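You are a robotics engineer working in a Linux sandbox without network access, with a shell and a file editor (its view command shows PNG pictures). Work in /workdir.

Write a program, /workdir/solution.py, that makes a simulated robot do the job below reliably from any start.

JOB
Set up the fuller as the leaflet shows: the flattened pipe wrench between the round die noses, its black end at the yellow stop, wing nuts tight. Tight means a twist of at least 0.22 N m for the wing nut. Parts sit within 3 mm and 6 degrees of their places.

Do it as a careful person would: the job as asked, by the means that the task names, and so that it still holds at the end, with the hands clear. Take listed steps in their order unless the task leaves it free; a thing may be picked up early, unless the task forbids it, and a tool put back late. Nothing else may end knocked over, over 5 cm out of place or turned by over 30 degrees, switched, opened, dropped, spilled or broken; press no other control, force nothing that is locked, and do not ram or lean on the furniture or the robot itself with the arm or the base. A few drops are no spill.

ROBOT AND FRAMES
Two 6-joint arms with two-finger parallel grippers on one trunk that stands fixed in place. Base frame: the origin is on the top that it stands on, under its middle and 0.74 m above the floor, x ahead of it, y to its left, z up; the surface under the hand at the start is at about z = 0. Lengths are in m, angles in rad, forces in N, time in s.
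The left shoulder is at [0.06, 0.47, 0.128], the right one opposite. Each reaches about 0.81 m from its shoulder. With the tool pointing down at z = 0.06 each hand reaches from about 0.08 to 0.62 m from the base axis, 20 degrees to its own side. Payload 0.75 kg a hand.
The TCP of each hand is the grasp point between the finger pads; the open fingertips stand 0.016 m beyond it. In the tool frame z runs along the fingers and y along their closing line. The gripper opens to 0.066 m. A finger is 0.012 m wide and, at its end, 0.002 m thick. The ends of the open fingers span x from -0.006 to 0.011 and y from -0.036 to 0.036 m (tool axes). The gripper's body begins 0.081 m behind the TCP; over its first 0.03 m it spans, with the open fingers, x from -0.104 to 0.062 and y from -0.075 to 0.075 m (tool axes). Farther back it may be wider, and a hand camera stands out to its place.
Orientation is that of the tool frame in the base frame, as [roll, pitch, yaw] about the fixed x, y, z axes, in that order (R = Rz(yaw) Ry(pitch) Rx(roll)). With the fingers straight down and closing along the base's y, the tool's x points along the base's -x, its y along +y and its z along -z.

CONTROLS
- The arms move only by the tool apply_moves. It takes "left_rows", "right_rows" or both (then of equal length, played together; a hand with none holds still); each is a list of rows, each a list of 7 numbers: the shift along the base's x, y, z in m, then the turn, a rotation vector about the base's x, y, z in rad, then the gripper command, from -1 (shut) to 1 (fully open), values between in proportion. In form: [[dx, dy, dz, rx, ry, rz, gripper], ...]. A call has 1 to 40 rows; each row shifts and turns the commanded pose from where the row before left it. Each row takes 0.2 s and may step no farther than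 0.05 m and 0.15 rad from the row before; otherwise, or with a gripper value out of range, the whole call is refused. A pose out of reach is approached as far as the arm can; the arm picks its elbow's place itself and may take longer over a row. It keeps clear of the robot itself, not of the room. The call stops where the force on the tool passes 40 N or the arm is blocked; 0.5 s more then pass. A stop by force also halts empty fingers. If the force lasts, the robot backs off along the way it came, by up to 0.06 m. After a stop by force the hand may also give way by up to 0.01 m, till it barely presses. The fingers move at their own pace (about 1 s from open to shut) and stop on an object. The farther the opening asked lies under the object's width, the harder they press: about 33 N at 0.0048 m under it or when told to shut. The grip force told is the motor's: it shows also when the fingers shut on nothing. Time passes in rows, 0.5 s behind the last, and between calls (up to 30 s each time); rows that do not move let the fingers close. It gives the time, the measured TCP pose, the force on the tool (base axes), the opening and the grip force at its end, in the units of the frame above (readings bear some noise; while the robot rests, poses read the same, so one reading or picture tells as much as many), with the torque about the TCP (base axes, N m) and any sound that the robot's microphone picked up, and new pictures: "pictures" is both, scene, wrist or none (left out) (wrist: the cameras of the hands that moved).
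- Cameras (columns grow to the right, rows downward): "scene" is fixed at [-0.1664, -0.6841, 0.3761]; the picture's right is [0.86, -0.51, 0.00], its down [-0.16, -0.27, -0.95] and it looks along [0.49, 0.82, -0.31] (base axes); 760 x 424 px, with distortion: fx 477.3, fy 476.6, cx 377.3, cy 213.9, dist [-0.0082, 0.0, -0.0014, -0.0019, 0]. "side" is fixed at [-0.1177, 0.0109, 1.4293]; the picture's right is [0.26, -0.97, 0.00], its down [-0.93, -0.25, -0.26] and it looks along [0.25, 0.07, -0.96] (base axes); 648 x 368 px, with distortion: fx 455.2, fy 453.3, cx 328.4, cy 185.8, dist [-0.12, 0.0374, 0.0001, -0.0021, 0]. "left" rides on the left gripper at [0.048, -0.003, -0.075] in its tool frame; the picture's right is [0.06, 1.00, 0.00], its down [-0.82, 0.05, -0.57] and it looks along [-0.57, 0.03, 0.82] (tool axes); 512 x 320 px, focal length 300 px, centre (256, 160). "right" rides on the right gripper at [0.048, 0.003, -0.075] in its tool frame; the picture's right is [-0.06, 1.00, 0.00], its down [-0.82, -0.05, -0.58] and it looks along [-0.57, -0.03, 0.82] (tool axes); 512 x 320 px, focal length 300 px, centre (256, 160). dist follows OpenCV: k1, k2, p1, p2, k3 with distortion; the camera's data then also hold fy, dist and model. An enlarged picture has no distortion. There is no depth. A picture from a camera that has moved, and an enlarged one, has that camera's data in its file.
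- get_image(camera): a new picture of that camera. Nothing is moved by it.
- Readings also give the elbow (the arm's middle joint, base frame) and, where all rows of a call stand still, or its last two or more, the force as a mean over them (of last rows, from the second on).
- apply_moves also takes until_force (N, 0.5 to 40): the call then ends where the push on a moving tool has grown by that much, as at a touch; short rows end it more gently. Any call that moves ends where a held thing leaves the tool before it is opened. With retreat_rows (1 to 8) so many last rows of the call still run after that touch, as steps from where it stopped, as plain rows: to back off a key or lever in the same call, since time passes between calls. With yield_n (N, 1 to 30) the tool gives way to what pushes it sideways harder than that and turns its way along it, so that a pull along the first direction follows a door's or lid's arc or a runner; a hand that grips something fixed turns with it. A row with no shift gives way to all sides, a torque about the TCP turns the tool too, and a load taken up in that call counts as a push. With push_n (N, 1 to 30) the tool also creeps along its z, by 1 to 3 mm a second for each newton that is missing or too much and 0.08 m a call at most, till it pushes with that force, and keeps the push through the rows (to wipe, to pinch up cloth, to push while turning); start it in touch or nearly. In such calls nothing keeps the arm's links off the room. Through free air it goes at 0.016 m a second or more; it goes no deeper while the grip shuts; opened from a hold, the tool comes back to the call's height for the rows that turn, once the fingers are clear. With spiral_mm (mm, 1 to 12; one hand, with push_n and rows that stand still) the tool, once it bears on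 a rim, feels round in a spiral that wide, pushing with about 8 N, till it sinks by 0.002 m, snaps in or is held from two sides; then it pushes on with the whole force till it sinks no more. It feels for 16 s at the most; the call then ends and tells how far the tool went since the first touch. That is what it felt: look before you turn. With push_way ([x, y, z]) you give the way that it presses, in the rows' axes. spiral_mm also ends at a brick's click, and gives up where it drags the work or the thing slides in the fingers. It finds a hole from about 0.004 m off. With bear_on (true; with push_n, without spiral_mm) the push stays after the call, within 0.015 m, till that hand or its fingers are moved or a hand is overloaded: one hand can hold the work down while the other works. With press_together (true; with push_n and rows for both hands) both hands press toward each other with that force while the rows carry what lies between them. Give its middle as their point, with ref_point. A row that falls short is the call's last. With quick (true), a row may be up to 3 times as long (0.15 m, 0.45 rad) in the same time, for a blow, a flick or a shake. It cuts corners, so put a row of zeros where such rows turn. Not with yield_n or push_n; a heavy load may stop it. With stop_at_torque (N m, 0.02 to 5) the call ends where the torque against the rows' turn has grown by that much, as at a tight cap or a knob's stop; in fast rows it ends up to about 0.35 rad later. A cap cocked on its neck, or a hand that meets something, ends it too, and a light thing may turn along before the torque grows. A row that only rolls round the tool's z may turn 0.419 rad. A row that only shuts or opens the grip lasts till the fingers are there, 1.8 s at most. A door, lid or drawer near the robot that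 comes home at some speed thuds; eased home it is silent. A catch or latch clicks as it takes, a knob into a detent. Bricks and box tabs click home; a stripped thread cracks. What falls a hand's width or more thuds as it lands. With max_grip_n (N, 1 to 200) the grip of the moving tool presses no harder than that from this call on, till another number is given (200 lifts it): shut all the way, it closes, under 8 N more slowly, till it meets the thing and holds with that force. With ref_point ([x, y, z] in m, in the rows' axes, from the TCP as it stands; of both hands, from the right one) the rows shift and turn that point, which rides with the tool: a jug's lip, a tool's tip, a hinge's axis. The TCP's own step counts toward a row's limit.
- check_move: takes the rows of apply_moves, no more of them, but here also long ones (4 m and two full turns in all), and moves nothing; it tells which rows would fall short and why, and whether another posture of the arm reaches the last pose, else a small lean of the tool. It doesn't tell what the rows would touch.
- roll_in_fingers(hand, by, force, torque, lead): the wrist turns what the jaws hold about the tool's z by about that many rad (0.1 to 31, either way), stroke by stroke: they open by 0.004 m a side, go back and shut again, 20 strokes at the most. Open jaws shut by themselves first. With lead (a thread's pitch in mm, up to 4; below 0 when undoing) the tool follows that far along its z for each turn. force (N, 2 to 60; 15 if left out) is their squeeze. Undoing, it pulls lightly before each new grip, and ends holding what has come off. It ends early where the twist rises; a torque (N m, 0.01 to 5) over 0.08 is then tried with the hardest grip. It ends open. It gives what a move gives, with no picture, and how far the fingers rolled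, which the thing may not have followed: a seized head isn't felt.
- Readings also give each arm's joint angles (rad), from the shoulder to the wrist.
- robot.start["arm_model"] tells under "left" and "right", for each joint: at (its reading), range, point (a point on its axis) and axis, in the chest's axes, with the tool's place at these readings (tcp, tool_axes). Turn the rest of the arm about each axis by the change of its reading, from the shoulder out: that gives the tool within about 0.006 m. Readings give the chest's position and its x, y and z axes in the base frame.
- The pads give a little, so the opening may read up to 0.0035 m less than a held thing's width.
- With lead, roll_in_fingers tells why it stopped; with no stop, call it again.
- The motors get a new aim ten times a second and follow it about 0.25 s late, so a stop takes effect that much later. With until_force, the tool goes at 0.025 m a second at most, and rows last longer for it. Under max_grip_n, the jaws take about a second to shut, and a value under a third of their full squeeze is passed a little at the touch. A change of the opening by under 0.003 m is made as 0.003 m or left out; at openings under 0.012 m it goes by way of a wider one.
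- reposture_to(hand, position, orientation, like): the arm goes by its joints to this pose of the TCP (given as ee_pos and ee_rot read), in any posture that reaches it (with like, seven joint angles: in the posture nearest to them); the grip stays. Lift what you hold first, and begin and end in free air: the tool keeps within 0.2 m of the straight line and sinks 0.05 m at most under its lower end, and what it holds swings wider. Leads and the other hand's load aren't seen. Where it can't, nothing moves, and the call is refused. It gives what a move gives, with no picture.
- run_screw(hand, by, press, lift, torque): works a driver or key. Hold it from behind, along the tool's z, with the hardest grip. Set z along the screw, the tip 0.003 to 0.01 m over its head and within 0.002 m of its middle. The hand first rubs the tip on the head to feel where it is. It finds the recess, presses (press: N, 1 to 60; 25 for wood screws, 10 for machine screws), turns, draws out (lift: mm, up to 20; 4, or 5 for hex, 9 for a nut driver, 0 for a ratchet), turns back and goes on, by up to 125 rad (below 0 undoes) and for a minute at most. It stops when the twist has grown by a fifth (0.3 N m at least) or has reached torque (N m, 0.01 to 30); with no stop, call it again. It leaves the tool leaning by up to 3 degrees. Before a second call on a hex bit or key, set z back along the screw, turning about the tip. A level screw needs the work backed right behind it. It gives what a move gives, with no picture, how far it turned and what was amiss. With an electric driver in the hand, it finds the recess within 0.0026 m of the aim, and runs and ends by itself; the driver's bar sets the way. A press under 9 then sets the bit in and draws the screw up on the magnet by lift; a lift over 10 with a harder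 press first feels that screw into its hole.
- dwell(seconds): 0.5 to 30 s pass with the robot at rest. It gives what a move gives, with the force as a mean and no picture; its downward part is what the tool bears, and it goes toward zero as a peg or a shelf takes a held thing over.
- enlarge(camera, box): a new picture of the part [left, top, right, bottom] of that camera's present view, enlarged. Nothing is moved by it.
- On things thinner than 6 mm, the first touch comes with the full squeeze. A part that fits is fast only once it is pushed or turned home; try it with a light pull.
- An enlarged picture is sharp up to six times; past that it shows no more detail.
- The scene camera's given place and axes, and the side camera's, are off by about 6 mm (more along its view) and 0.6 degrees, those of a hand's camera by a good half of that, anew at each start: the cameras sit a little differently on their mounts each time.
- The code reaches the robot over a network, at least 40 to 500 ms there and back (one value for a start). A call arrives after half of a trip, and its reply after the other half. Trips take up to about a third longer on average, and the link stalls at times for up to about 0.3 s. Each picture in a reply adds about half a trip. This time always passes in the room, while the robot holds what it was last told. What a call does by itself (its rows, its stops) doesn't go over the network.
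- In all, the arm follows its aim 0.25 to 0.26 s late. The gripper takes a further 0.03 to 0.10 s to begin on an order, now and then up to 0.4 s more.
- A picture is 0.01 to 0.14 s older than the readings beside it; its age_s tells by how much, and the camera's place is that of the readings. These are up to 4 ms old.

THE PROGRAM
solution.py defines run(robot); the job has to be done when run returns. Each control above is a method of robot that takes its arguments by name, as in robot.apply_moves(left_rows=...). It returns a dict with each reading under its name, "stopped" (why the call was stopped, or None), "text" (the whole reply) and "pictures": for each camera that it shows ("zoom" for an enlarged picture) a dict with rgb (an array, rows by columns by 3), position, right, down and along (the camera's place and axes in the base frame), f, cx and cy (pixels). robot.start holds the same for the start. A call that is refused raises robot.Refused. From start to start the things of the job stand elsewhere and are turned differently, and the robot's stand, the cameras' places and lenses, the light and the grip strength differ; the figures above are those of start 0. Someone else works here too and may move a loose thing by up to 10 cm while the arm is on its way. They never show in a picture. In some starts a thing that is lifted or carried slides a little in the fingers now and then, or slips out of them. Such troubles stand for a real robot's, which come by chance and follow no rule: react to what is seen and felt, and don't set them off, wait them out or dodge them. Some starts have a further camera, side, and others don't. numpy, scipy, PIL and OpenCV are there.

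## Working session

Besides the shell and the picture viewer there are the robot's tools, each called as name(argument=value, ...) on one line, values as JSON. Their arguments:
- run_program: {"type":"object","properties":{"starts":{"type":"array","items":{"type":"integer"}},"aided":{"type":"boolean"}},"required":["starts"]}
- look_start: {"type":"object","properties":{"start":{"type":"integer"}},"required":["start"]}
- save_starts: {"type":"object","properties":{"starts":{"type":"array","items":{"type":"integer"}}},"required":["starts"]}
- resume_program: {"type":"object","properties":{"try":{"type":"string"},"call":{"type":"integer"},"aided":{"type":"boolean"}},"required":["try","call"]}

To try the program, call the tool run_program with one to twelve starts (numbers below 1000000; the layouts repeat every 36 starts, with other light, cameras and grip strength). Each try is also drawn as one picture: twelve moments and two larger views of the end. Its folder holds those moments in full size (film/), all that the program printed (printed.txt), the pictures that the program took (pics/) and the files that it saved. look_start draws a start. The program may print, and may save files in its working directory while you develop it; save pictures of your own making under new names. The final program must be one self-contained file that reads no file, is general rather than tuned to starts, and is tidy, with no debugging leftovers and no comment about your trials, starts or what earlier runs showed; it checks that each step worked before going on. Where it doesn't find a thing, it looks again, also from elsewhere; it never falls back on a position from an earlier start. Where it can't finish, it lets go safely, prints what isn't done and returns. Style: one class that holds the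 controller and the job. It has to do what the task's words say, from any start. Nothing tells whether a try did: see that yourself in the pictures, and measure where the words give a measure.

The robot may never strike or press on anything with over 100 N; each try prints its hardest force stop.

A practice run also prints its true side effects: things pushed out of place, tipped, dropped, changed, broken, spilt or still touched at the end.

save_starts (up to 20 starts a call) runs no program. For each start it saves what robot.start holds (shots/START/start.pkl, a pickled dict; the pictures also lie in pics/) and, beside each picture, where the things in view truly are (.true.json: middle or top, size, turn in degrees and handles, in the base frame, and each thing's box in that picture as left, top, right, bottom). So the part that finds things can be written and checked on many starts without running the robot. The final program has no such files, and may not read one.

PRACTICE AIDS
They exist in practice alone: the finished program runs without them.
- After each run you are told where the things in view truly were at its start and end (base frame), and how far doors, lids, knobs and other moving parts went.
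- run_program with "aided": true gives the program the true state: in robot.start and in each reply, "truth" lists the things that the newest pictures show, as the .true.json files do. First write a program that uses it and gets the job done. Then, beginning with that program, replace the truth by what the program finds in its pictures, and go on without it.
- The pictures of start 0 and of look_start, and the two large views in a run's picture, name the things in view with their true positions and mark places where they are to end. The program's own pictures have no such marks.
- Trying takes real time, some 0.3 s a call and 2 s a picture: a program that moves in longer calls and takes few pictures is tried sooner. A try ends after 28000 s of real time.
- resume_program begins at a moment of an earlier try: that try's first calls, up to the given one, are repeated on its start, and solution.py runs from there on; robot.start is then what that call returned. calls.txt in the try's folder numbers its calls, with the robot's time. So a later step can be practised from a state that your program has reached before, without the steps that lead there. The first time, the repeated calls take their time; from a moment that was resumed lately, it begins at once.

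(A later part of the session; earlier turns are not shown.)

```bash
cd /workdir && wc -l src/*.py dev/*.py && cat src/f_core.py src/h_move.py
```

```text
   194 src/a_geometry.py
    93 src/b_models.py
   260 src/c_vision.py
   102 src/d_arm.py
    55 src/e_parts.py
   111 src/f_core.py
   188 src/g_find.py
   140 src/h_move.py
   120 src/i_plan.py
   323 src/j_handle.py
     4 src/z_run.py
    20 dev/basefit.py
     8 dev/build.py
    87 dev/calib.py
    20 dev/e1.py
    20 dev/e2.py
    22 dev/e3.py
    35 dev/e4.py
    35 dev/e5.py
    24 dev/e6.py
    34 dev/exp_base.py
    49 dev/fing.py
    50 dev/hooks.py
    23 dev/kin.py
    41 dev/models0.py
    13 dev/sheet.py
    13 dev/t_cmd.py
    16 dev/t_find.py
    17 dev/t_fric.py
    37 dev/t_keep.py
    36 dev/t_plan.py
    15 dev/util.py
    40 dev/v.py
    23 dev/x_id.py
    31 dev/x_keep.py
     9 dev/x_keep2.py
    27 dev/x_nut1.py
    25 dev/x_nut2.py
    36 dev/x_nut3.py
    16 dev/x_nut4.py
    19 dev/x_nut5.py
    24 dev/x_wr.py
  2455 total


# The spread of an arm's unknown errors: lasting joint offsets, passing ones, the tool's mounting, the arm's stand.
ARM_ERRORS = np.r_[np.array([0.7, 0.3, 0.3, 2.2, 1.6, 3.0, 0.05, 0.05, 0.07, 0.12, 0.2, 0.15]) * DEG,
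                   [1 * MM] * 3, [0.15 * DEG] * 3, [1.5 * MM] * 3, [0.25 * DEG] * 3]
ALL_ERRORS = np.r_[ARM_ERRORS, ARM_ERRORS, 0.03, 0.03, 8 * DEG]
STICTION = np.array([5, 8, 6, 2, 1, 5]) * 1e-3
CONVINCING, FAINT = 0.42, 0.3
RELAY_COST = 4
BEARING = 7.5
# The twist (N m) that the wing nuts get beyond the wrist's own friction.
TIGHTENING = 0.5
# The places over which the left hand, and mirrored the right one, looks all round.
OUTLOOKS = [(0.272, 0.258, 0.28), (0.34, 0.12, 0.25), (0.2, 0.2, 0.2), (0.34, 0.42, 0.22)]


class Setback(Exception):
    """A step did not work out and has to be tried anew."""


class Fitter:
    """The controller of both arms and the job of setting up the fuller."""

    def __init__(self, robot):
        self.robot, self.now = robot, robot.start
        self.hands = [self.new_hand("left", 1, 0), self.new_hand("right", -1, 24)]
        self.errors, self.doubt = np.zeros(len(ALL_ERRORS)), np.diag(ALL_ERRORS ** 2)
        self.kinds = all_kinds()
        self.base = Record(model=base_shape(), frame=None, leeway=3)
        self.rack = Record(model=rack_shape(), frame=None, leeway=2)
        self.leaflet = Record(model=leaflet_shape(), frame=None, leeway=0.5)
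        self.parts = [Record(name=name, kind=kind, model=kind.model, frame=None, leeway=1, floor=0.0, last=None, goal=None, seat=None, tight=False)
                      for name, kind in self.kinds.items() for _ in kind.goals]
        self.mishaps = Counter()
        self.trunk = Record(model=robot_shape(), frame=np.eye(4), leeway=0.4)
        self.things = [self.trunk, self.base, self.rack, self.leaflet] + self.parts

    # ------------------------------------------------------------ where the hands truly are

    def new_hand(self, name, side, first):
        hand = Record(name=name, side=side, arm=arm_of(self.now["arm_model"][name], self.now["chest position"]),
                      slots=np.arange(first, first + 24), slack=np.zeros(6), opening=OPEN, held=None, grasp=None, table=None)
        hand.mount = inverse(self.reading(hand)) @ camera_of(self.now["pictures"][name])
        hand.joints = backward(hand.arm, self.reading(hand))
        return hand

    def reading(self, hand):
        return pose(self.now[hand.name + "_ee_pos"], Rotation.from_euler("xyz", self.now[hand.name + "_ee_rot"]).as_matrix())

    def corrections(self, hand):
        """The joint offsets, the stand's displacement and the tool's, as learnt from the pictures of the base."""
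        lasting, passing, tool, stand = self.errors[hand.slots].reshape(4, 6)
        shoulder = pose(hand.arm.points[1])
        return lasting + passing, nudged(shoulder, stand) @ inverse(shoulder), nudged(np.eye(4), tool)

    def tool(self, hand, joints=None):
        """The true pose of the tool at these joint readings, or at the present ones."""
        offsets, stand, tool = self.corrections(hand)
        return stand @ forward(hand.arm, (hand.joints if joints is None else joints) + offsets)[0] @ tool

    def joints_for(self, hand, frame):
        offsets, stand, tool = self.corrections(hand)
        return backward(hand.arm, inverse(stand) @ frame @ inverse(tool)) - offsets

    def forget(self, hand, amount):
        """Let the passing offsets fade, as they do when the arm moves or its load changes."""
        keep = np.ones(len(self.errors))
        keep[hand.slots[6:12]] = np.exp(-amount)
        self.errors *= keep
        self.doubt = self.doubt * np.outer(keep, keep) + np.diag((1 - keep ** 2) * ALL_ERRORS ** 2)

    def sway(self, view, point):
        """How each error would seem to move a thing at this point in the view."""
        hand = view.hand
        tool, axes, points = forward(hand.arm, view.joints + self.corrections(hand)[0])
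        joints, turned = twists(axes, points, point), tool[:3, :3]
        result = np.zeros((6, len(self.errors)))
        result[:, hand.slots] = -np.c_[joints, joints, np.r_[turned, 0 * turned], twists(turned.T, tool[:3, 3], point),
                                       np.eye(6, 3), twists(np.eye(3), hand.arm.points[1], point)]
        return result

    def anchor(self, view, others=(), reach=0):
        """Fit the base in a view and learn the arm's errors from it."""
        base = self.base
        if outline(view, base.model, base.frame, others).weights.sum() < 15:
            return False
        sway = self.sway(view, base.frame[:3, 3])
        sway[[0, 1, 5], [-3, -2, -1]] = 1
        expected = sway @ self.doubt @ sway.T + np.diag(np.r_[[0.1 * MM] * 3, [0.03 * DEG] * 3] ** 2)
        prior = np.linalg.inv(expected)
        starts = [base.frame] + [frame for _, frame in slide(view, base.model, base.frame, reach or 10, others, 3 if reach else 1)]
        reaches = (14, 10, 7, 5, 3, 2, 2) if reach else (5, 3, 2, 2)
        found = max((fit(view, base.model, start, base.frame, prior, reaches, others) for start in starts), key=lambda one: one.support)
        view.support = found.support
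        if found.support < (CONVINCING if reach else 0.33):
            return False
        gain = self.doubt @ sway.T @ prior
        change = gain @ gap(base.frame, found.frame)
        self.errors += change
        self.doubt -= gain @ (expected - np.linalg.inv(prior + found.seen)) @ gain.T
        base.frame = nudged(base.frame, [change[-3], change[-2], 0, 0, 0, change[-1]])
        for part in self.parts:
            if part.seat is not None:
                part.frame = base.frame @ part.seat
        view.frame = self.tool(view.hand, view.joints) @ view.hand.mount
        return True

    def view(self, hand, picture, joints, width):
        view = make_view(picture, self.tool(hand, joints) @ hand.mount, hand.mount, width, hand.table)
        view.hand, view.joints = hand, joints
        return view

    # ------------------------------------------------------------ moving

    def note(self, reply):
        self.now = reply
        for hand in self.hands:
            joints = backward(hand.arm, self.reading(hand))
            self.forget(hand, length((joints - hand.joints) * (1, 1, 1, 1, 1, 0.3)) / 0.3)
            hand.joints = joints

    def width(self, hand):
        return self.now[hand.name + "_width"]

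    def bears(self, hand):
        """Whether something pushes the hand up harder than its joints' friction could."""
        return self.now[hand.name + "_ft_force"][2] > BEARING

    def aim(self, hand):
        """The joint angles that the arm is being told to hold."""
        return hand.joints + sag(hand.joints) + hand.slack

    def send(self, hand, rows, **options):
        self.note(self.robot.apply_moves(**{hand.name + "_rows": rows}, **options))
        if self.now["stopped"]:
            self.trace("stopped", self.now["stopped"])  # dev
        return not self.now["stopped"]

    def glide(self, hand, stations, pace=0.035, touching=False, **options):
        """Move through joint stations, leading each joint by its friction. Tells whether the move ran to its end."""
        aims, lean = [self.aim(hand)], np.clip(hand.slack, -STICTION, STICTION)
        angle = 0.33 if options.get("quick") else min(4 * pace, 0.12)
        stations = in_steps(hand.arm, [hand.joints] + list(stations), pace, angle)
        for last, joints in zip(stations, stations[1:]):
            lean = np.clip(lean + 6 * (joints - last), -STICTION, STICTION)
            aims.append(joints + sag(joints) + lean)
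        rows = rows_through(hand.arm, in_steps(hand.arm, aims, 0.047, max(angle + 0.02, 0.14)), hand.opening)
        finished = all(self.send(hand, rows[first:first + 40], **options) for first in range(0, len(rows), 40))
        self.glide_log(hand, stations, aims, touching)  # dev
        hand.slack = aims[-1] - hand.joints - sag(hand.joints) if finished else np.zeros(6)
        if not touching:
            hand.slack = np.clip(hand.slack, -STICTION, STICTION)
        return finished

    def line(self, hand, target, pace=0.012, **options):
        """Move the tool straight to a pose, or as near to it as the arm reaches."""
        start = self.tool(hand)
        step = gap(start, target)
        shares = np.linspace(0, 1, int(max(length(step[:3]) / pace, length(step[3:]) / 0.1)) + 2)[1:]
        return self.glide(hand, [self.nearest_joints(hand, nudged(start, share * step)) for share in shares], 1.2 * pace, **options)

    def nearest_joints(self, hand, frame, reach=0.604):
        """The joint angles for a pose, or for one close to it that is within the arm's reach and limits."""
        joints = self.joints_for(hand, frame)
        wrist = carry(forward(hand.arm, joints)[0], hand.arm.wrist)
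        if length(wrist - hand.arm.points[1]) > reach:
            joints = self.joints_for(hand, drawn_in(hand.arm, frame, reach - 0.003))
        return np.clip(joints, *hand.arm.limits.T)

    def trim(self, hand, target, tolerance=1 * MM, point=PAD):
        """Move to a pose and correct by the readings until a point of the tool is within the tolerance."""
        for attempt in range(4):
            miss = gap(self.tool(hand) @ pose(point), target @ pose(point))
            if self.bears(hand) and miss[2] < 0:
                target = raised(target, 0.5 * MM - miss[2])
            elif length(miss * (1, 1, 0.5, 0.06, 0.06, 0.06)) < tolerance:
                break
            if not self.line(hand, target):
                raise Setback("the hand met something")

    def set_opening(self, hand, opening):
        hand.opening = opening
        self.send(hand, rows_through(hand.arm, [hand.joints] * 2, opening))

    def picture(self, hand):
        self.send(hand, rows_through(hand.arm, [hand.joints] * 2, hand.opening), pictures="wrist")
        return self.now["pictures"][hand.name]

    def look(self, hand):
        return self.view(hand, self.picture(hand), hand.joints, self.width(hand))

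    # ------------------------------------------------------------ keeping clear

    def obstacles(self, *but):
        """Points on all that stands about, each with the number of times that a gap to it counts."""
        return np.vstack([np.insert(carry(thing.frame, thing.model.skin), 3, thing.leeway, axis=1) for thing in self.known(*but)])

    def lifted(self, hand, joints, height, reach):
        """The posture that has the hand and its load above a height, with the wrist within a reach of the shoulder."""
        frame = self.tool(hand, joints)
        bottom = min(carry(frame, PAD)[2], lowest(hand.held.model, frame @ hand.grasp) if hand.held else np.inf)
        return self.nearest_joints(hand, raised(frame, max(height - bottom, 0)), reach)

    def routes(self, hand, end):
        """Ways through joint space to a posture, best first."""
        obstacles, start = self.obstacles(), hand.joints
        load = hand.held and (hand.held.model, hand.grasp)
        far = length(self.tool(hand, end)[:2, 3] - self.tool(hand)[:2, 3]) > 0.06
        options = []
        for height, reach in itertools.product((0.085, 0.125, 0.16, 0.21, 0.29) if far else (0, 0.085, 0.125, 0.16), (0.6, 0.52, 0.42)):
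            corners = [self.lifted(hand, joints, height, limit) for joints, limit in ((start, 0.6), (start, reach), (end, reach), (end, 0.6))]
            stations = in_steps(hand.arm, [start] + corners + [end], 0.03, 0.35)
            frames = [self.tool(hand, joints) for joints in stations]
            spans = np.array([length(gap(*pair) * (1, 1, 1, 0.08, 0.08, 0.08)) for pair in zip(frames, frames[1:])])
            wanted = np.minimum(0.03, 0.004 + 0.4 * np.minimum(spans.cumsum(), spans.sum() - spans.cumsum()))
            lack = sum(max(least - clearance(frame, self.width(hand), obstacles, load), 0) for least, frame in zip(wanted, frames[1:-1]))
            if lack == 0:
                yield corners + [end]
            else:
                options.append((spans.sum() + 40 * lack, corners + [end]))
        self.trace("tight route", min(cost for cost, _ in options) if options else None)  # dev
        yield from (corners for _, corners in sorted(options, key=lambda option: option[0])[:3])

    def allowed(self, hand, stations):
        """Whether the robot's own controller would follow these joint stations."""
        rows = rows_through(hand.arm, in_steps(hand.arm, [self.aim(hand)] + [joints + sag(joints) for joints in stations], 0.12, 0.6), hand.opening)
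        reply = self.robot.check_move(**{hand.name + "_rows": rows[:40]})["text"]
        if "every row is in reach" not in reply:  # dev
            self.trace("refused", reply[:300])  # dev
        return "every row is in reach" in reply

    def travel(self, hand, end):
        """Go to a posture through free air."""
        for corners in itertools.islice(self.routes(hand, end), 6):
            if self.allowed(hand, corners):
                stations = [hand.joints]
                for corner in corners:
                    stations += [corner, corner] if length(corner - stations[-1]) > 0.01 else []
                if not self.glide(hand, stations[1:-1] + [end]):
                    raise Setback("the way was blocked")
                return
        raise Setback("no way there")

    def make_room(self, hand):
        for other in self.hands:
            if other is not hand and other.side * self.tool(other)[1, 3] < 0.43:
                self.park(other)

    def park(self, hand):
        joints = self.joints_for(hand, pose((0.25, 0.5 * hand.side, 0.24), DOWN))
        self.travel(hand, np.r_[joints[:5], np.clip(hand.joints[5], -1.5, 1.5)])
```

```bash
cd /workdir && cat src/j_handle.py src/z_run.py
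```

```text
    # ------------------------------------------------------------ taking and placing

    def pick(self, part, leg):
        hand, grasp, grip = leg.hand, leg.grasp, leg.start.grip
        part.frame = planned = leg.start.frame
        self.travel(hand, self.nearest_joints(hand, backed(planned @ grip, 0.07), 0.6))
        for distance, reach, least in ((0.03, 40, FAINT), (0, 24, 0.25), (0, 15, 0.2)):
            if not self.sight(part, self.look(hand), reach, least):
                part.last, part.frame = part.frame, None
                raise Setback("it is not where it was")
            if length(gap(planned, part.frame) * (1, 1, 0, 0, 0, 0.08)) > 0.025:
                raise Setback("it has moved")
            if distance == 0 and hand.opening != leg.start.opening:
                self.set_opening(hand, leg.start.opening)
            self.trim(hand, backed(part.frame @ grip, distance), 3 * MM if distance else 1.5 * MM)
        miss = gap(np.eye(4), inverse(part.frame @ grip) @ self.tool(hand) @ pose(PAD)) - np.r_[PAD, 0, 0, 0]
        self.set_opening(hand, 0)
        self.trace("grip", part.name, miss * 1e3, self.width(hand) * 1e3, grasp.width * 1e3)  # dev
        if abs(self.width(hand) - grasp.width + 1.5 * MM) > 4 * MM:
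            self.set_opening(hand, leg.start.opening)
            raise Setback("the fingers did not close on it")
        hand.grasp = inverse(grasp.frame @ nudged(pose(PAD), miss * (1, 0, 1, 0, 1, 0)) @ pose(-PAD))
        hand.held, hand.pinch, hand.roll_play, part.frame = part, self.width(hand), 0.7 + abs(leg.start.lean) / 2, None
        self.line(hand, raised(self.tool(hand), 0.028 + (part.kind.entry if part.floor > 0.01 else 0)), 0.007)

    def load(self, hand):
        """The pose of the part that a hand holds."""
        frame = self.tool(hand) @ hand.grasp
        if self.width(hand) < min(hand.pinch - 5 * MM, 0.012):
            hand.held.last, hand.held = frame, None
            raise Setback("it slipped out of the fingers")
        return frame

    def measure(self, hand):
        """See how the part sits in the fingers, and how the hand stands to the base."""
        view, model = self.look(hand), hand.held.model
        expected, tool, others = self.load(hand), self.tool(hand), self.others()
        freedoms = np.c_[np.r_[tool[:3, :3], np.zeros((3, 3))], twists(tool[:3, :3].T, carry(tool, PAD), expected[:3, 3])]
        firm, loose = (np.linalg.inv(freedoms @ np.diag(np.r_[shift, 0.4 * MM, shift, hand.roll_play * DEG, angle, 0.7 * DEG] ** 2) @ freedoms.T)
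                       for shift, angle in ((0.7 * MM, 0.7 * DEG), (4 * MM, 10 * DEG)))
        pivoted = [tool @ pose(PAD) @ spun(Y * angle * DEG) @ pose(-PAD) @ hand.grasp for angle in (6, -6, 13, -13, 22, -22)]
        found = refit(view, model, expected, firm, loose, others, pivoted)
        self.snap(view, "held %s %s" % (hand.held.name, found.note), model, found.frame, others, found.support, gap(inverse(tool) @ expected, inverse(tool) @ found.frame))  # dev
        if found.support > 0.25:
            hand.grasp = inverse(tool) @ found.frame
        self.reanchor(view, [(model, self.load(hand))])

    def reanchor(self, view, extra=()):
        others = self.others(self.base) + list(extra)
        before = self.tool(view.hand)  # dev
        anchored = self.anchor(view, others) or self.anchor(view, others, 30)
        self.snap(view, "base %s" % anchored, self.base.model, self.base.frame, others, getattr(view, "support", 0), gap(before, self.tool(view.hand)))  # dev
        return anchored

    def steer(self, hand, frame, tolerance):
        """Bring the held part to a pose."""
        self.trim(hand, frame @ inverse(hand.grasp), tolerance, hand.grasp[:3, 3])

    def lower(self, hand, place, entry):
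        """Let the held part down into a place, feeling round where it bears on a rim. Tells whether it got to the bottom."""
        stuck = 0
        while stuck < 3:
            miss = gap(place, self.load(hand))
            inside = miss[2] < entry - 3 * MM
            step = np.r_[miss[:2] * inside, max(miss[2] - (0.014 if inside else 0.009), -0.005 if entry else -0.003)]
            self.line(hand, nudged(place, step) @ inverse(hand.grasp), 0.004, touching=True)
            height = gap(place, self.load(hand))[2]
            self.trace("lower", gap(place, self.load(hand)) * 1e3, np.array(self.now[hand.name + "_ft_force"]))  # dev
            if height < (2 * MM if self.bears(hand) else 3 * MM):
                return True
            if height > miss[2] - 2 * MM or self.bears(hand) and height > step[2] + 4 * MM:
                if height < 7 * MM and entry > 0.01 or not entry:
                    return False
                stuck += 1
                self.send(hand, rows_through(hand.arm, [hand.joints] * 6, 0), push_n=6, spiral_mm=5, push_way=[0, 0, -1])
                hand.slack = np.zeros(6)
                self.trace("spiral", gap(place, self.load(hand)) * 1e3)  # dev
                if gap(place, self.load(hand))[2] > height - 2 * MM:
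                    return False
        return False

    def let_go(self, hand, opening):
        part = hand.held
        part.frame, hand.held = self.load(hand), None
        self.set_opening(hand, opening)
        self.line(hand, backed(self.tool(hand), 0.045))
        self.set_opening(hand, OPEN)

    def set_down(self, hand, hold):
        """Stand the held part on the table."""
        part = hand.held
        self.travel(hand, self.nearest_joints(hand, raised(hold.frame, 0.02) @ inverse(hand.grasp), 0.603))
        self.measure(hand)
        self.steer(hand, raised(hold.frame, 0.005), 3 * MM)
        self.lower(hand, hold.frame, 0)
        self.let_go(hand, hold.opening)
        part.floor = 0.0

    def hover(self, hand, seat, step, tolerance):
        """Look, and bring the held part to where this step (in the base's axes) takes it from its seat."""
        self.measure(hand)
        self.trace("hover", gap(self.base.frame @ seat, self.load(hand)) * 1e3)  # dev
        if clearance(self.base.frame @ seat @ inverse(hand.grasp), hand.pinch, self.obstacles()) < -2 * MM:
            raise Setback("it has shifted in the fingers")
        self.steer(hand, self.base.frame @ nudged(seat, step), tolerance)

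    def feed(self, hand, seat):
        """Put the held part down into its pocket or over its studs."""
        entry = hand.held.kind.entry
        for attempt in range(4):
            for height in (0.01, 0.004):
                self.hover(hand, seat, Z * (entry + height), 1.2 * MM)
            if self.lower(hand, self.base.frame @ seat, entry):
                return
            self.trace("RETRY")  # dev
            self.line(hand, raised(self.tool(hand), entry + 0.016 - gap(self.base.frame @ seat, self.load(hand))[2]), 0.006)
        raise Setback("it does not go in")

    def lay(self, hand, seat):
        """Lay the wrench into the rest: short of the stop and nose first, then down and up against the stop."""
        for short, height, dip, tolerance in ((4, 23, 0, 2), (3.3, 11.5, 2.5, 1.2), (1.3, 4.5, 1, 0.8)):
            self.hover(hand, seat, np.array([-short * MM, 0, height * MM, 0, dip * DEG, 0]), tolerance * MM)
        self.line(hand, self.base.frame @ nudged(seat, np.array([1.5, 0, -2.5]) * MM) @ inverse(hand.grasp), 0.003, touching=True)

    def insert(self, hand, hold, goal):
        """Put the held part in its place on the base, and see that it sits there."""
        part, seat = hand.held, inverse(self.base.frame) @ hold.frame
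        self.travel(hand, self.nearest_joints(hand, raised(hold.frame, part.kind.entry + 0.02) @ inverse(hand.grasp), 0.603))
        (self.lay if part.name == "wrench" else self.feed)(hand, seat)
        self.trace("seated", gap(self.base.frame @ seat, self.load(hand)) * 1e3)  # dev
        self.let_go(hand, hold.opening)
        part.goal, part.seat, part.frame, part.leeway = goal, seat, self.base.frame @ seat, 3
        self.inspect(part, self.look(hand))

    def inspect(self, part, view):
        """See that a part sits at its seat, if need be from a second side. Where it does not, it counts as loose again."""
        for hand, joints in itertools.chain([(None, None)], itertools.islice(self.vantages(carry(part.frame, part.model.middle), 0.2), 2)):
            if hand:
                view = self.look_from(hand, joints)
            self.reanchor(view)
            others = self.others(part)
            play = ([2 * MM] * 2, 0.5 * MM, [0.5 * DEG] * 2, 2 * DEG) if part.name == "wrench" else ([0.4 * MM] * 2, 2 * MM, [1 * DEG] * 3)
            found = refit(view, part.model, part.frame, spread_of(*play), spread_of([3 * MM] * 3, [5 * DEG] * 3), others, [raised(part.frame, 5 * MM)])
            offset = abs(carry(found.frame, part.model.corners) - carry(part.frame, part.model.corners)).max()
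            self.snap(view, "SITS %s %s off %.1f" % (part.name, found.note, offset * 1e3), part.model, found.frame, others, found.support, gap(part.frame, found.frame))  # dev
            if found.support > FAINT and offset < (3 * MM if part.name == "wrench" else 2.3 * MM):
                return
        part.last, part.goal, part.seat, part.leeway, part.tight = part.frame, None, None, 1, False
        part.frame, part.floor = found.frame if found.support > FAINT else None, lowest(part.model, found.frame)
        raise Setback("it does not sit in its place")

    # ------------------------------------------------------------ the wing nuts

    def watch_nut(self, hand, nut):
        """See how high a nut is on its stud and where its wings point."""
        view = self.look(hand)
        self.reanchor(view)
        prior, others = spread_of([0.3 * MM] * 2, 2 * MM, [0.5 * DEG] * 2, 30 * DEG), self.others(nut)
        found = max((fit(view, nut.model, nut.frame @ spun(Z * angle * DEG), nut.frame, prior, (8, 5, 3, 2, 2), others)
                     for angle in (0, 15, 30, 45, 60, -15, -30)), key=lambda one: one.support)
        self.snap(view, "nut %.1f" % (found.frame[2, 3] * 1e3), nut.model, found.frame, others, found.support, gap(nut.frame, found.frame))  # dev
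        if found.support < 0.22:
            raise Setback("the nut does not show on its stud")
        nut.seat = pose((*nut.goal[:2, 3], found.frame[2, 3]), heading(inverse(self.base.frame) @ found.frame)[:3, :3])
        nut.frame = self.base.frame @ nut.seat

    def swing(self, hand, nut, angle, sink=0.0, **options):
        """Turn the hand about a nut's stud, clockwise from above, and go down by sink. Tells whether it got all the way."""
        start = heading(pose(nut.frame[:3, 3], self.tool(hand)[:3, :3] @ NUT_GRIP[:3, :3].T))
        shares = np.linspace(0, 1, int(abs(angle) / 0.3) + 2)[1:]
        frames = [raised(start, -sink * min(4 * share, 1)) @ spun(-Z * angle * share) @ NUT_GRIP for share in shares]
        return self.glide(hand, [self.nearest_joints(hand, frame) for frame in frames], 0.04, **options)

    def first_grip(self, hand, nut):
        """The one of the two grips on a nut's hub that leaves the wrist the most room to turn it."""
        grips = [nut.frame @ alike @ NUT_GRIP for alike in nut.kind.alike]
        return min(grips, key=lambda grip: abs(self.wound(hand, self.joints_for(hand, grip)) + 1.3))

    def wound(self, hand, joints=None):
        """How far the wrist is rolled, clockwise from above."""
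        return -hand.side * (hand.joints if joints is None else joints)[5]

    def twist(self, hand):
        return self.now[hand.name + "_moment"][2]

    def tighten(self, nut):
        """Run a nut down its stud by half turns, and tighten it."""
        hand = min(self.hands, key=lambda one: self.strain(one, self.first_grip(one, nut)))
        self.make_room(hand)
        self.travel(hand, self.nearest_joints(hand, backed(self.first_grip(hand, nut), 0.035)))
        frictions, heights = [], []
        while len(heights) < 5 or len(heights) < 20 and heights[-1] < heights[-5] - PITCH / 2:
            self.watch_nut(hand, nut)
            heights.append(nut.seat[2, 3] - NUT_SEAT)
            grip = self.first_grip(hand, nut)
            if abs(self.joints_for(hand, grip)[5] - hand.joints[5]) > 1:
                self.glide(hand, [np.r_[hand.joints[:5], self.joints_for(hand, grip)[5]]], 0.04)
            self.trim(hand, grip, 2 * MM)
            self.set_opening(hand, 0)
            before = self.wound(hand)
            free = self.swing(hand, nut, min(2.95 - before, np.pi), 6 * MM if heights[-1] > 7.5 * MM else PITCH / 2,
                              touching=True, stop_at_torque=TIGHTENING, quick=bool(2.2 * MM < heights[-1] < 7.5 * MM))
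            if free:
                frictions.append(self.twist(hand))
            else:
                nut.tight = self.snug(hand, np.median(frictions or [0.3]))
            turned = self.wound(hand) - before
            self.trace("stroke", len(heights), turned, free, self.twist(hand), self.width(hand) * 1e3, gap(grip, self.tool(hand))[:3] * 1e3)  # dev
            nut.seat = raised(nut.seat, -PITCH * turned / (2 * np.pi)) @ spun(-Z * turned)
            nut.frame = self.base.frame @ nut.seat
            self.set_opening(hand, OPEN)
            if not free:
                break
            self.swing(hand, nut, self.wound(hand, self.joints_for(hand, self.first_grip(hand, nut))) - self.wound(hand), quick=True)
        self.line(hand, backed(self.tool(hand), 0.035))
        self.watch_nut(hand, nut)
        nut.tight = nut.tight and nut.seat[2, 3] < NUT_SEAT + 2 * MM
        if not nut.tight:
            raise Setback("the nut is not tight")

    def snug(self, hand, friction):
        """Turn on in small steps until the wrist bears the full twist, then ease off. Tells whether it did."""
        for step in range(12):
            self.trace("snug", self.twist(hand), friction, hand.joints[5])  # dev
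            if self.twist(hand) > friction + TIGHTENING or self.wound(hand) > hand.arm.limits[5, 1]:
                break
            self.send(hand, [[0, 0, 0, *(0.04 * self.reading(hand)[:3, 2]).tolist(), -1]])
        tight = self.twist(hand) > friction + TIGHTENING
        self.send(hand, [[0, 0, 0, *(-0.12 * self.reading(hand)[:3, 2]).tolist(), -1]])
        return tight

    # ------------------------------------------------------------ the job

    def shift(self, parts, goals, direct):
        """Take one of the parts one leg nearer to one of the goals."""
        options = sorted(((leg, part) for part in parts for goal in goals for leg in self.plan(part, goal, direct)), key=lambda option: option[0].cost)
        leg, part = next((option for option in options[:40] if self.possible(option[0])), (None, None))
        if leg is None:
            raise Setback("no hand can take it")
        self.trace("LEG", part.name, leg.hand.name, leg.cost, leg.goal is not None, leg.grasp.width * 1e3, np.degrees(np.arccos(-(leg.end.frame @ leg.grasp.frame)[2, 2].clip(-1, 1))))  # dev
        self.mishaps[leg.hand.name, leg.grasp.width, part.kind.paint] += 1
        self.pick(part, leg)
        self.measure(leg.hand)
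        if leg.goal is None:
            self.set_down(leg.hand, leg.end)
        else:
            self.insert(leg.hand, leg.end, leg.goal)
        self.mishaps.clear()

    def in_the_way(self, kind, goal):
        """The loose parts of other kinds that stand where a part is to go."""
        into = inverse(self.base.frame @ goal)
        return [part for part in self.parts if part.kind is not kind and part.goal is None and part.frame is not None
                and distance_to(kind.model.solids, carry(into @ part.frame, part.model.skin)).min() < 0.01]

    def recover(self):
        """After a setback, put down whatever is held and bring the open hands up."""
        for hand in self.hands:
            with suppress(Setback):
                if hand.held:
                    self.load(hand)
                    self.put_aside(hand)
            if not hand.held and hand.opening < 0.01:
                self.set_opening(hand, self.width(hand) + 0.02)
            if not hand.held and self.tool(hand)[2, 3] < 0.14:
                self.line(hand, backed(self.tool(hand), 0.045))
            if not hand.held and hand.opening < OPEN:
                self.set_opening(hand, OPEN)

    def put_aside(self, hand):
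        """Stand the held part on the nearest free spot that the hand can reach as it holds it."""
        kind, obstacles = hand.held.kind, self.obstacles()
        grasp = Record(frame=inverse(hand.grasp), width=hand.pinch)
        for lying in kind.stances:
            spots = itertools.islice(self.free_spots(kind, lying, [(hand, 0.48)], obstacles), 30)
            hold = min((self.hold(hand, kind, grasp, spot, 0.025, obstacles) for spot in spots), key=lambda one: one.cost)
            if hold.cost < np.inf:
                return self.set_down(hand, hold)

    def advance(self, name):
        """Do the next thing that the parts of one kind need. Tells whether they are done."""
        kind, parts = self.kinds[name], [part for part in self.parts if part.name == name]
        goals = [goal for goal in kind.goals if not any(part.goal is goal for part in parts)]
        slack = [part for part in parts if name == "wing nut" and part.goal is not None and not part.tight]
        loose = [part for part in parts if part.goal is None]
        found = [part for part in loose if part.frame is not None]
        blockers = [part for goal in goals for part in self.in_the_way(kind, goal)]
        self.checkpoint(name)  # dev
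        if slack:
            self.tighten(slack[0])
        elif len(found) < len(loose):
            self.search(next(part for part in loose if part.frame is None))
        elif blockers:
            self.shift(blockers[:1], blockers[0].kind.goals[:1], False)
        elif loose:
            self.shift(found, goals, True)
        return not slack and not loose

    def install(self, name):
        """Bring the parts of one kind to their places. Gives what went wrong last if that does not work out."""
        trouble = "it takes too many moves"
        for attempt in range(8 + 6 * len(self.kinds[name].goals)):
            try:
                if self.advance(name):
                    return None
            except Setback as setback:
                trouble = str(setback)
                self.trace("SETBACK", setback)  # dev
                self.recover()
        return trouble

    def work(self):
        self.survey(self.parts, False)
        names = list(self.kinds)
        for index, name in enumerate(names):
            trouble = self.install(name) if self.base.frame is not None else "the base is nowhere to be seen"
            if trouble:
                print(f"Not done: {', '.join(names[index:])} ({name}: {trouble}).")
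                break
        for hand in self.hands:
            with suppress(Setback):
                self.park(hand)


def run(robot):
    Fitter(robot).work()
```

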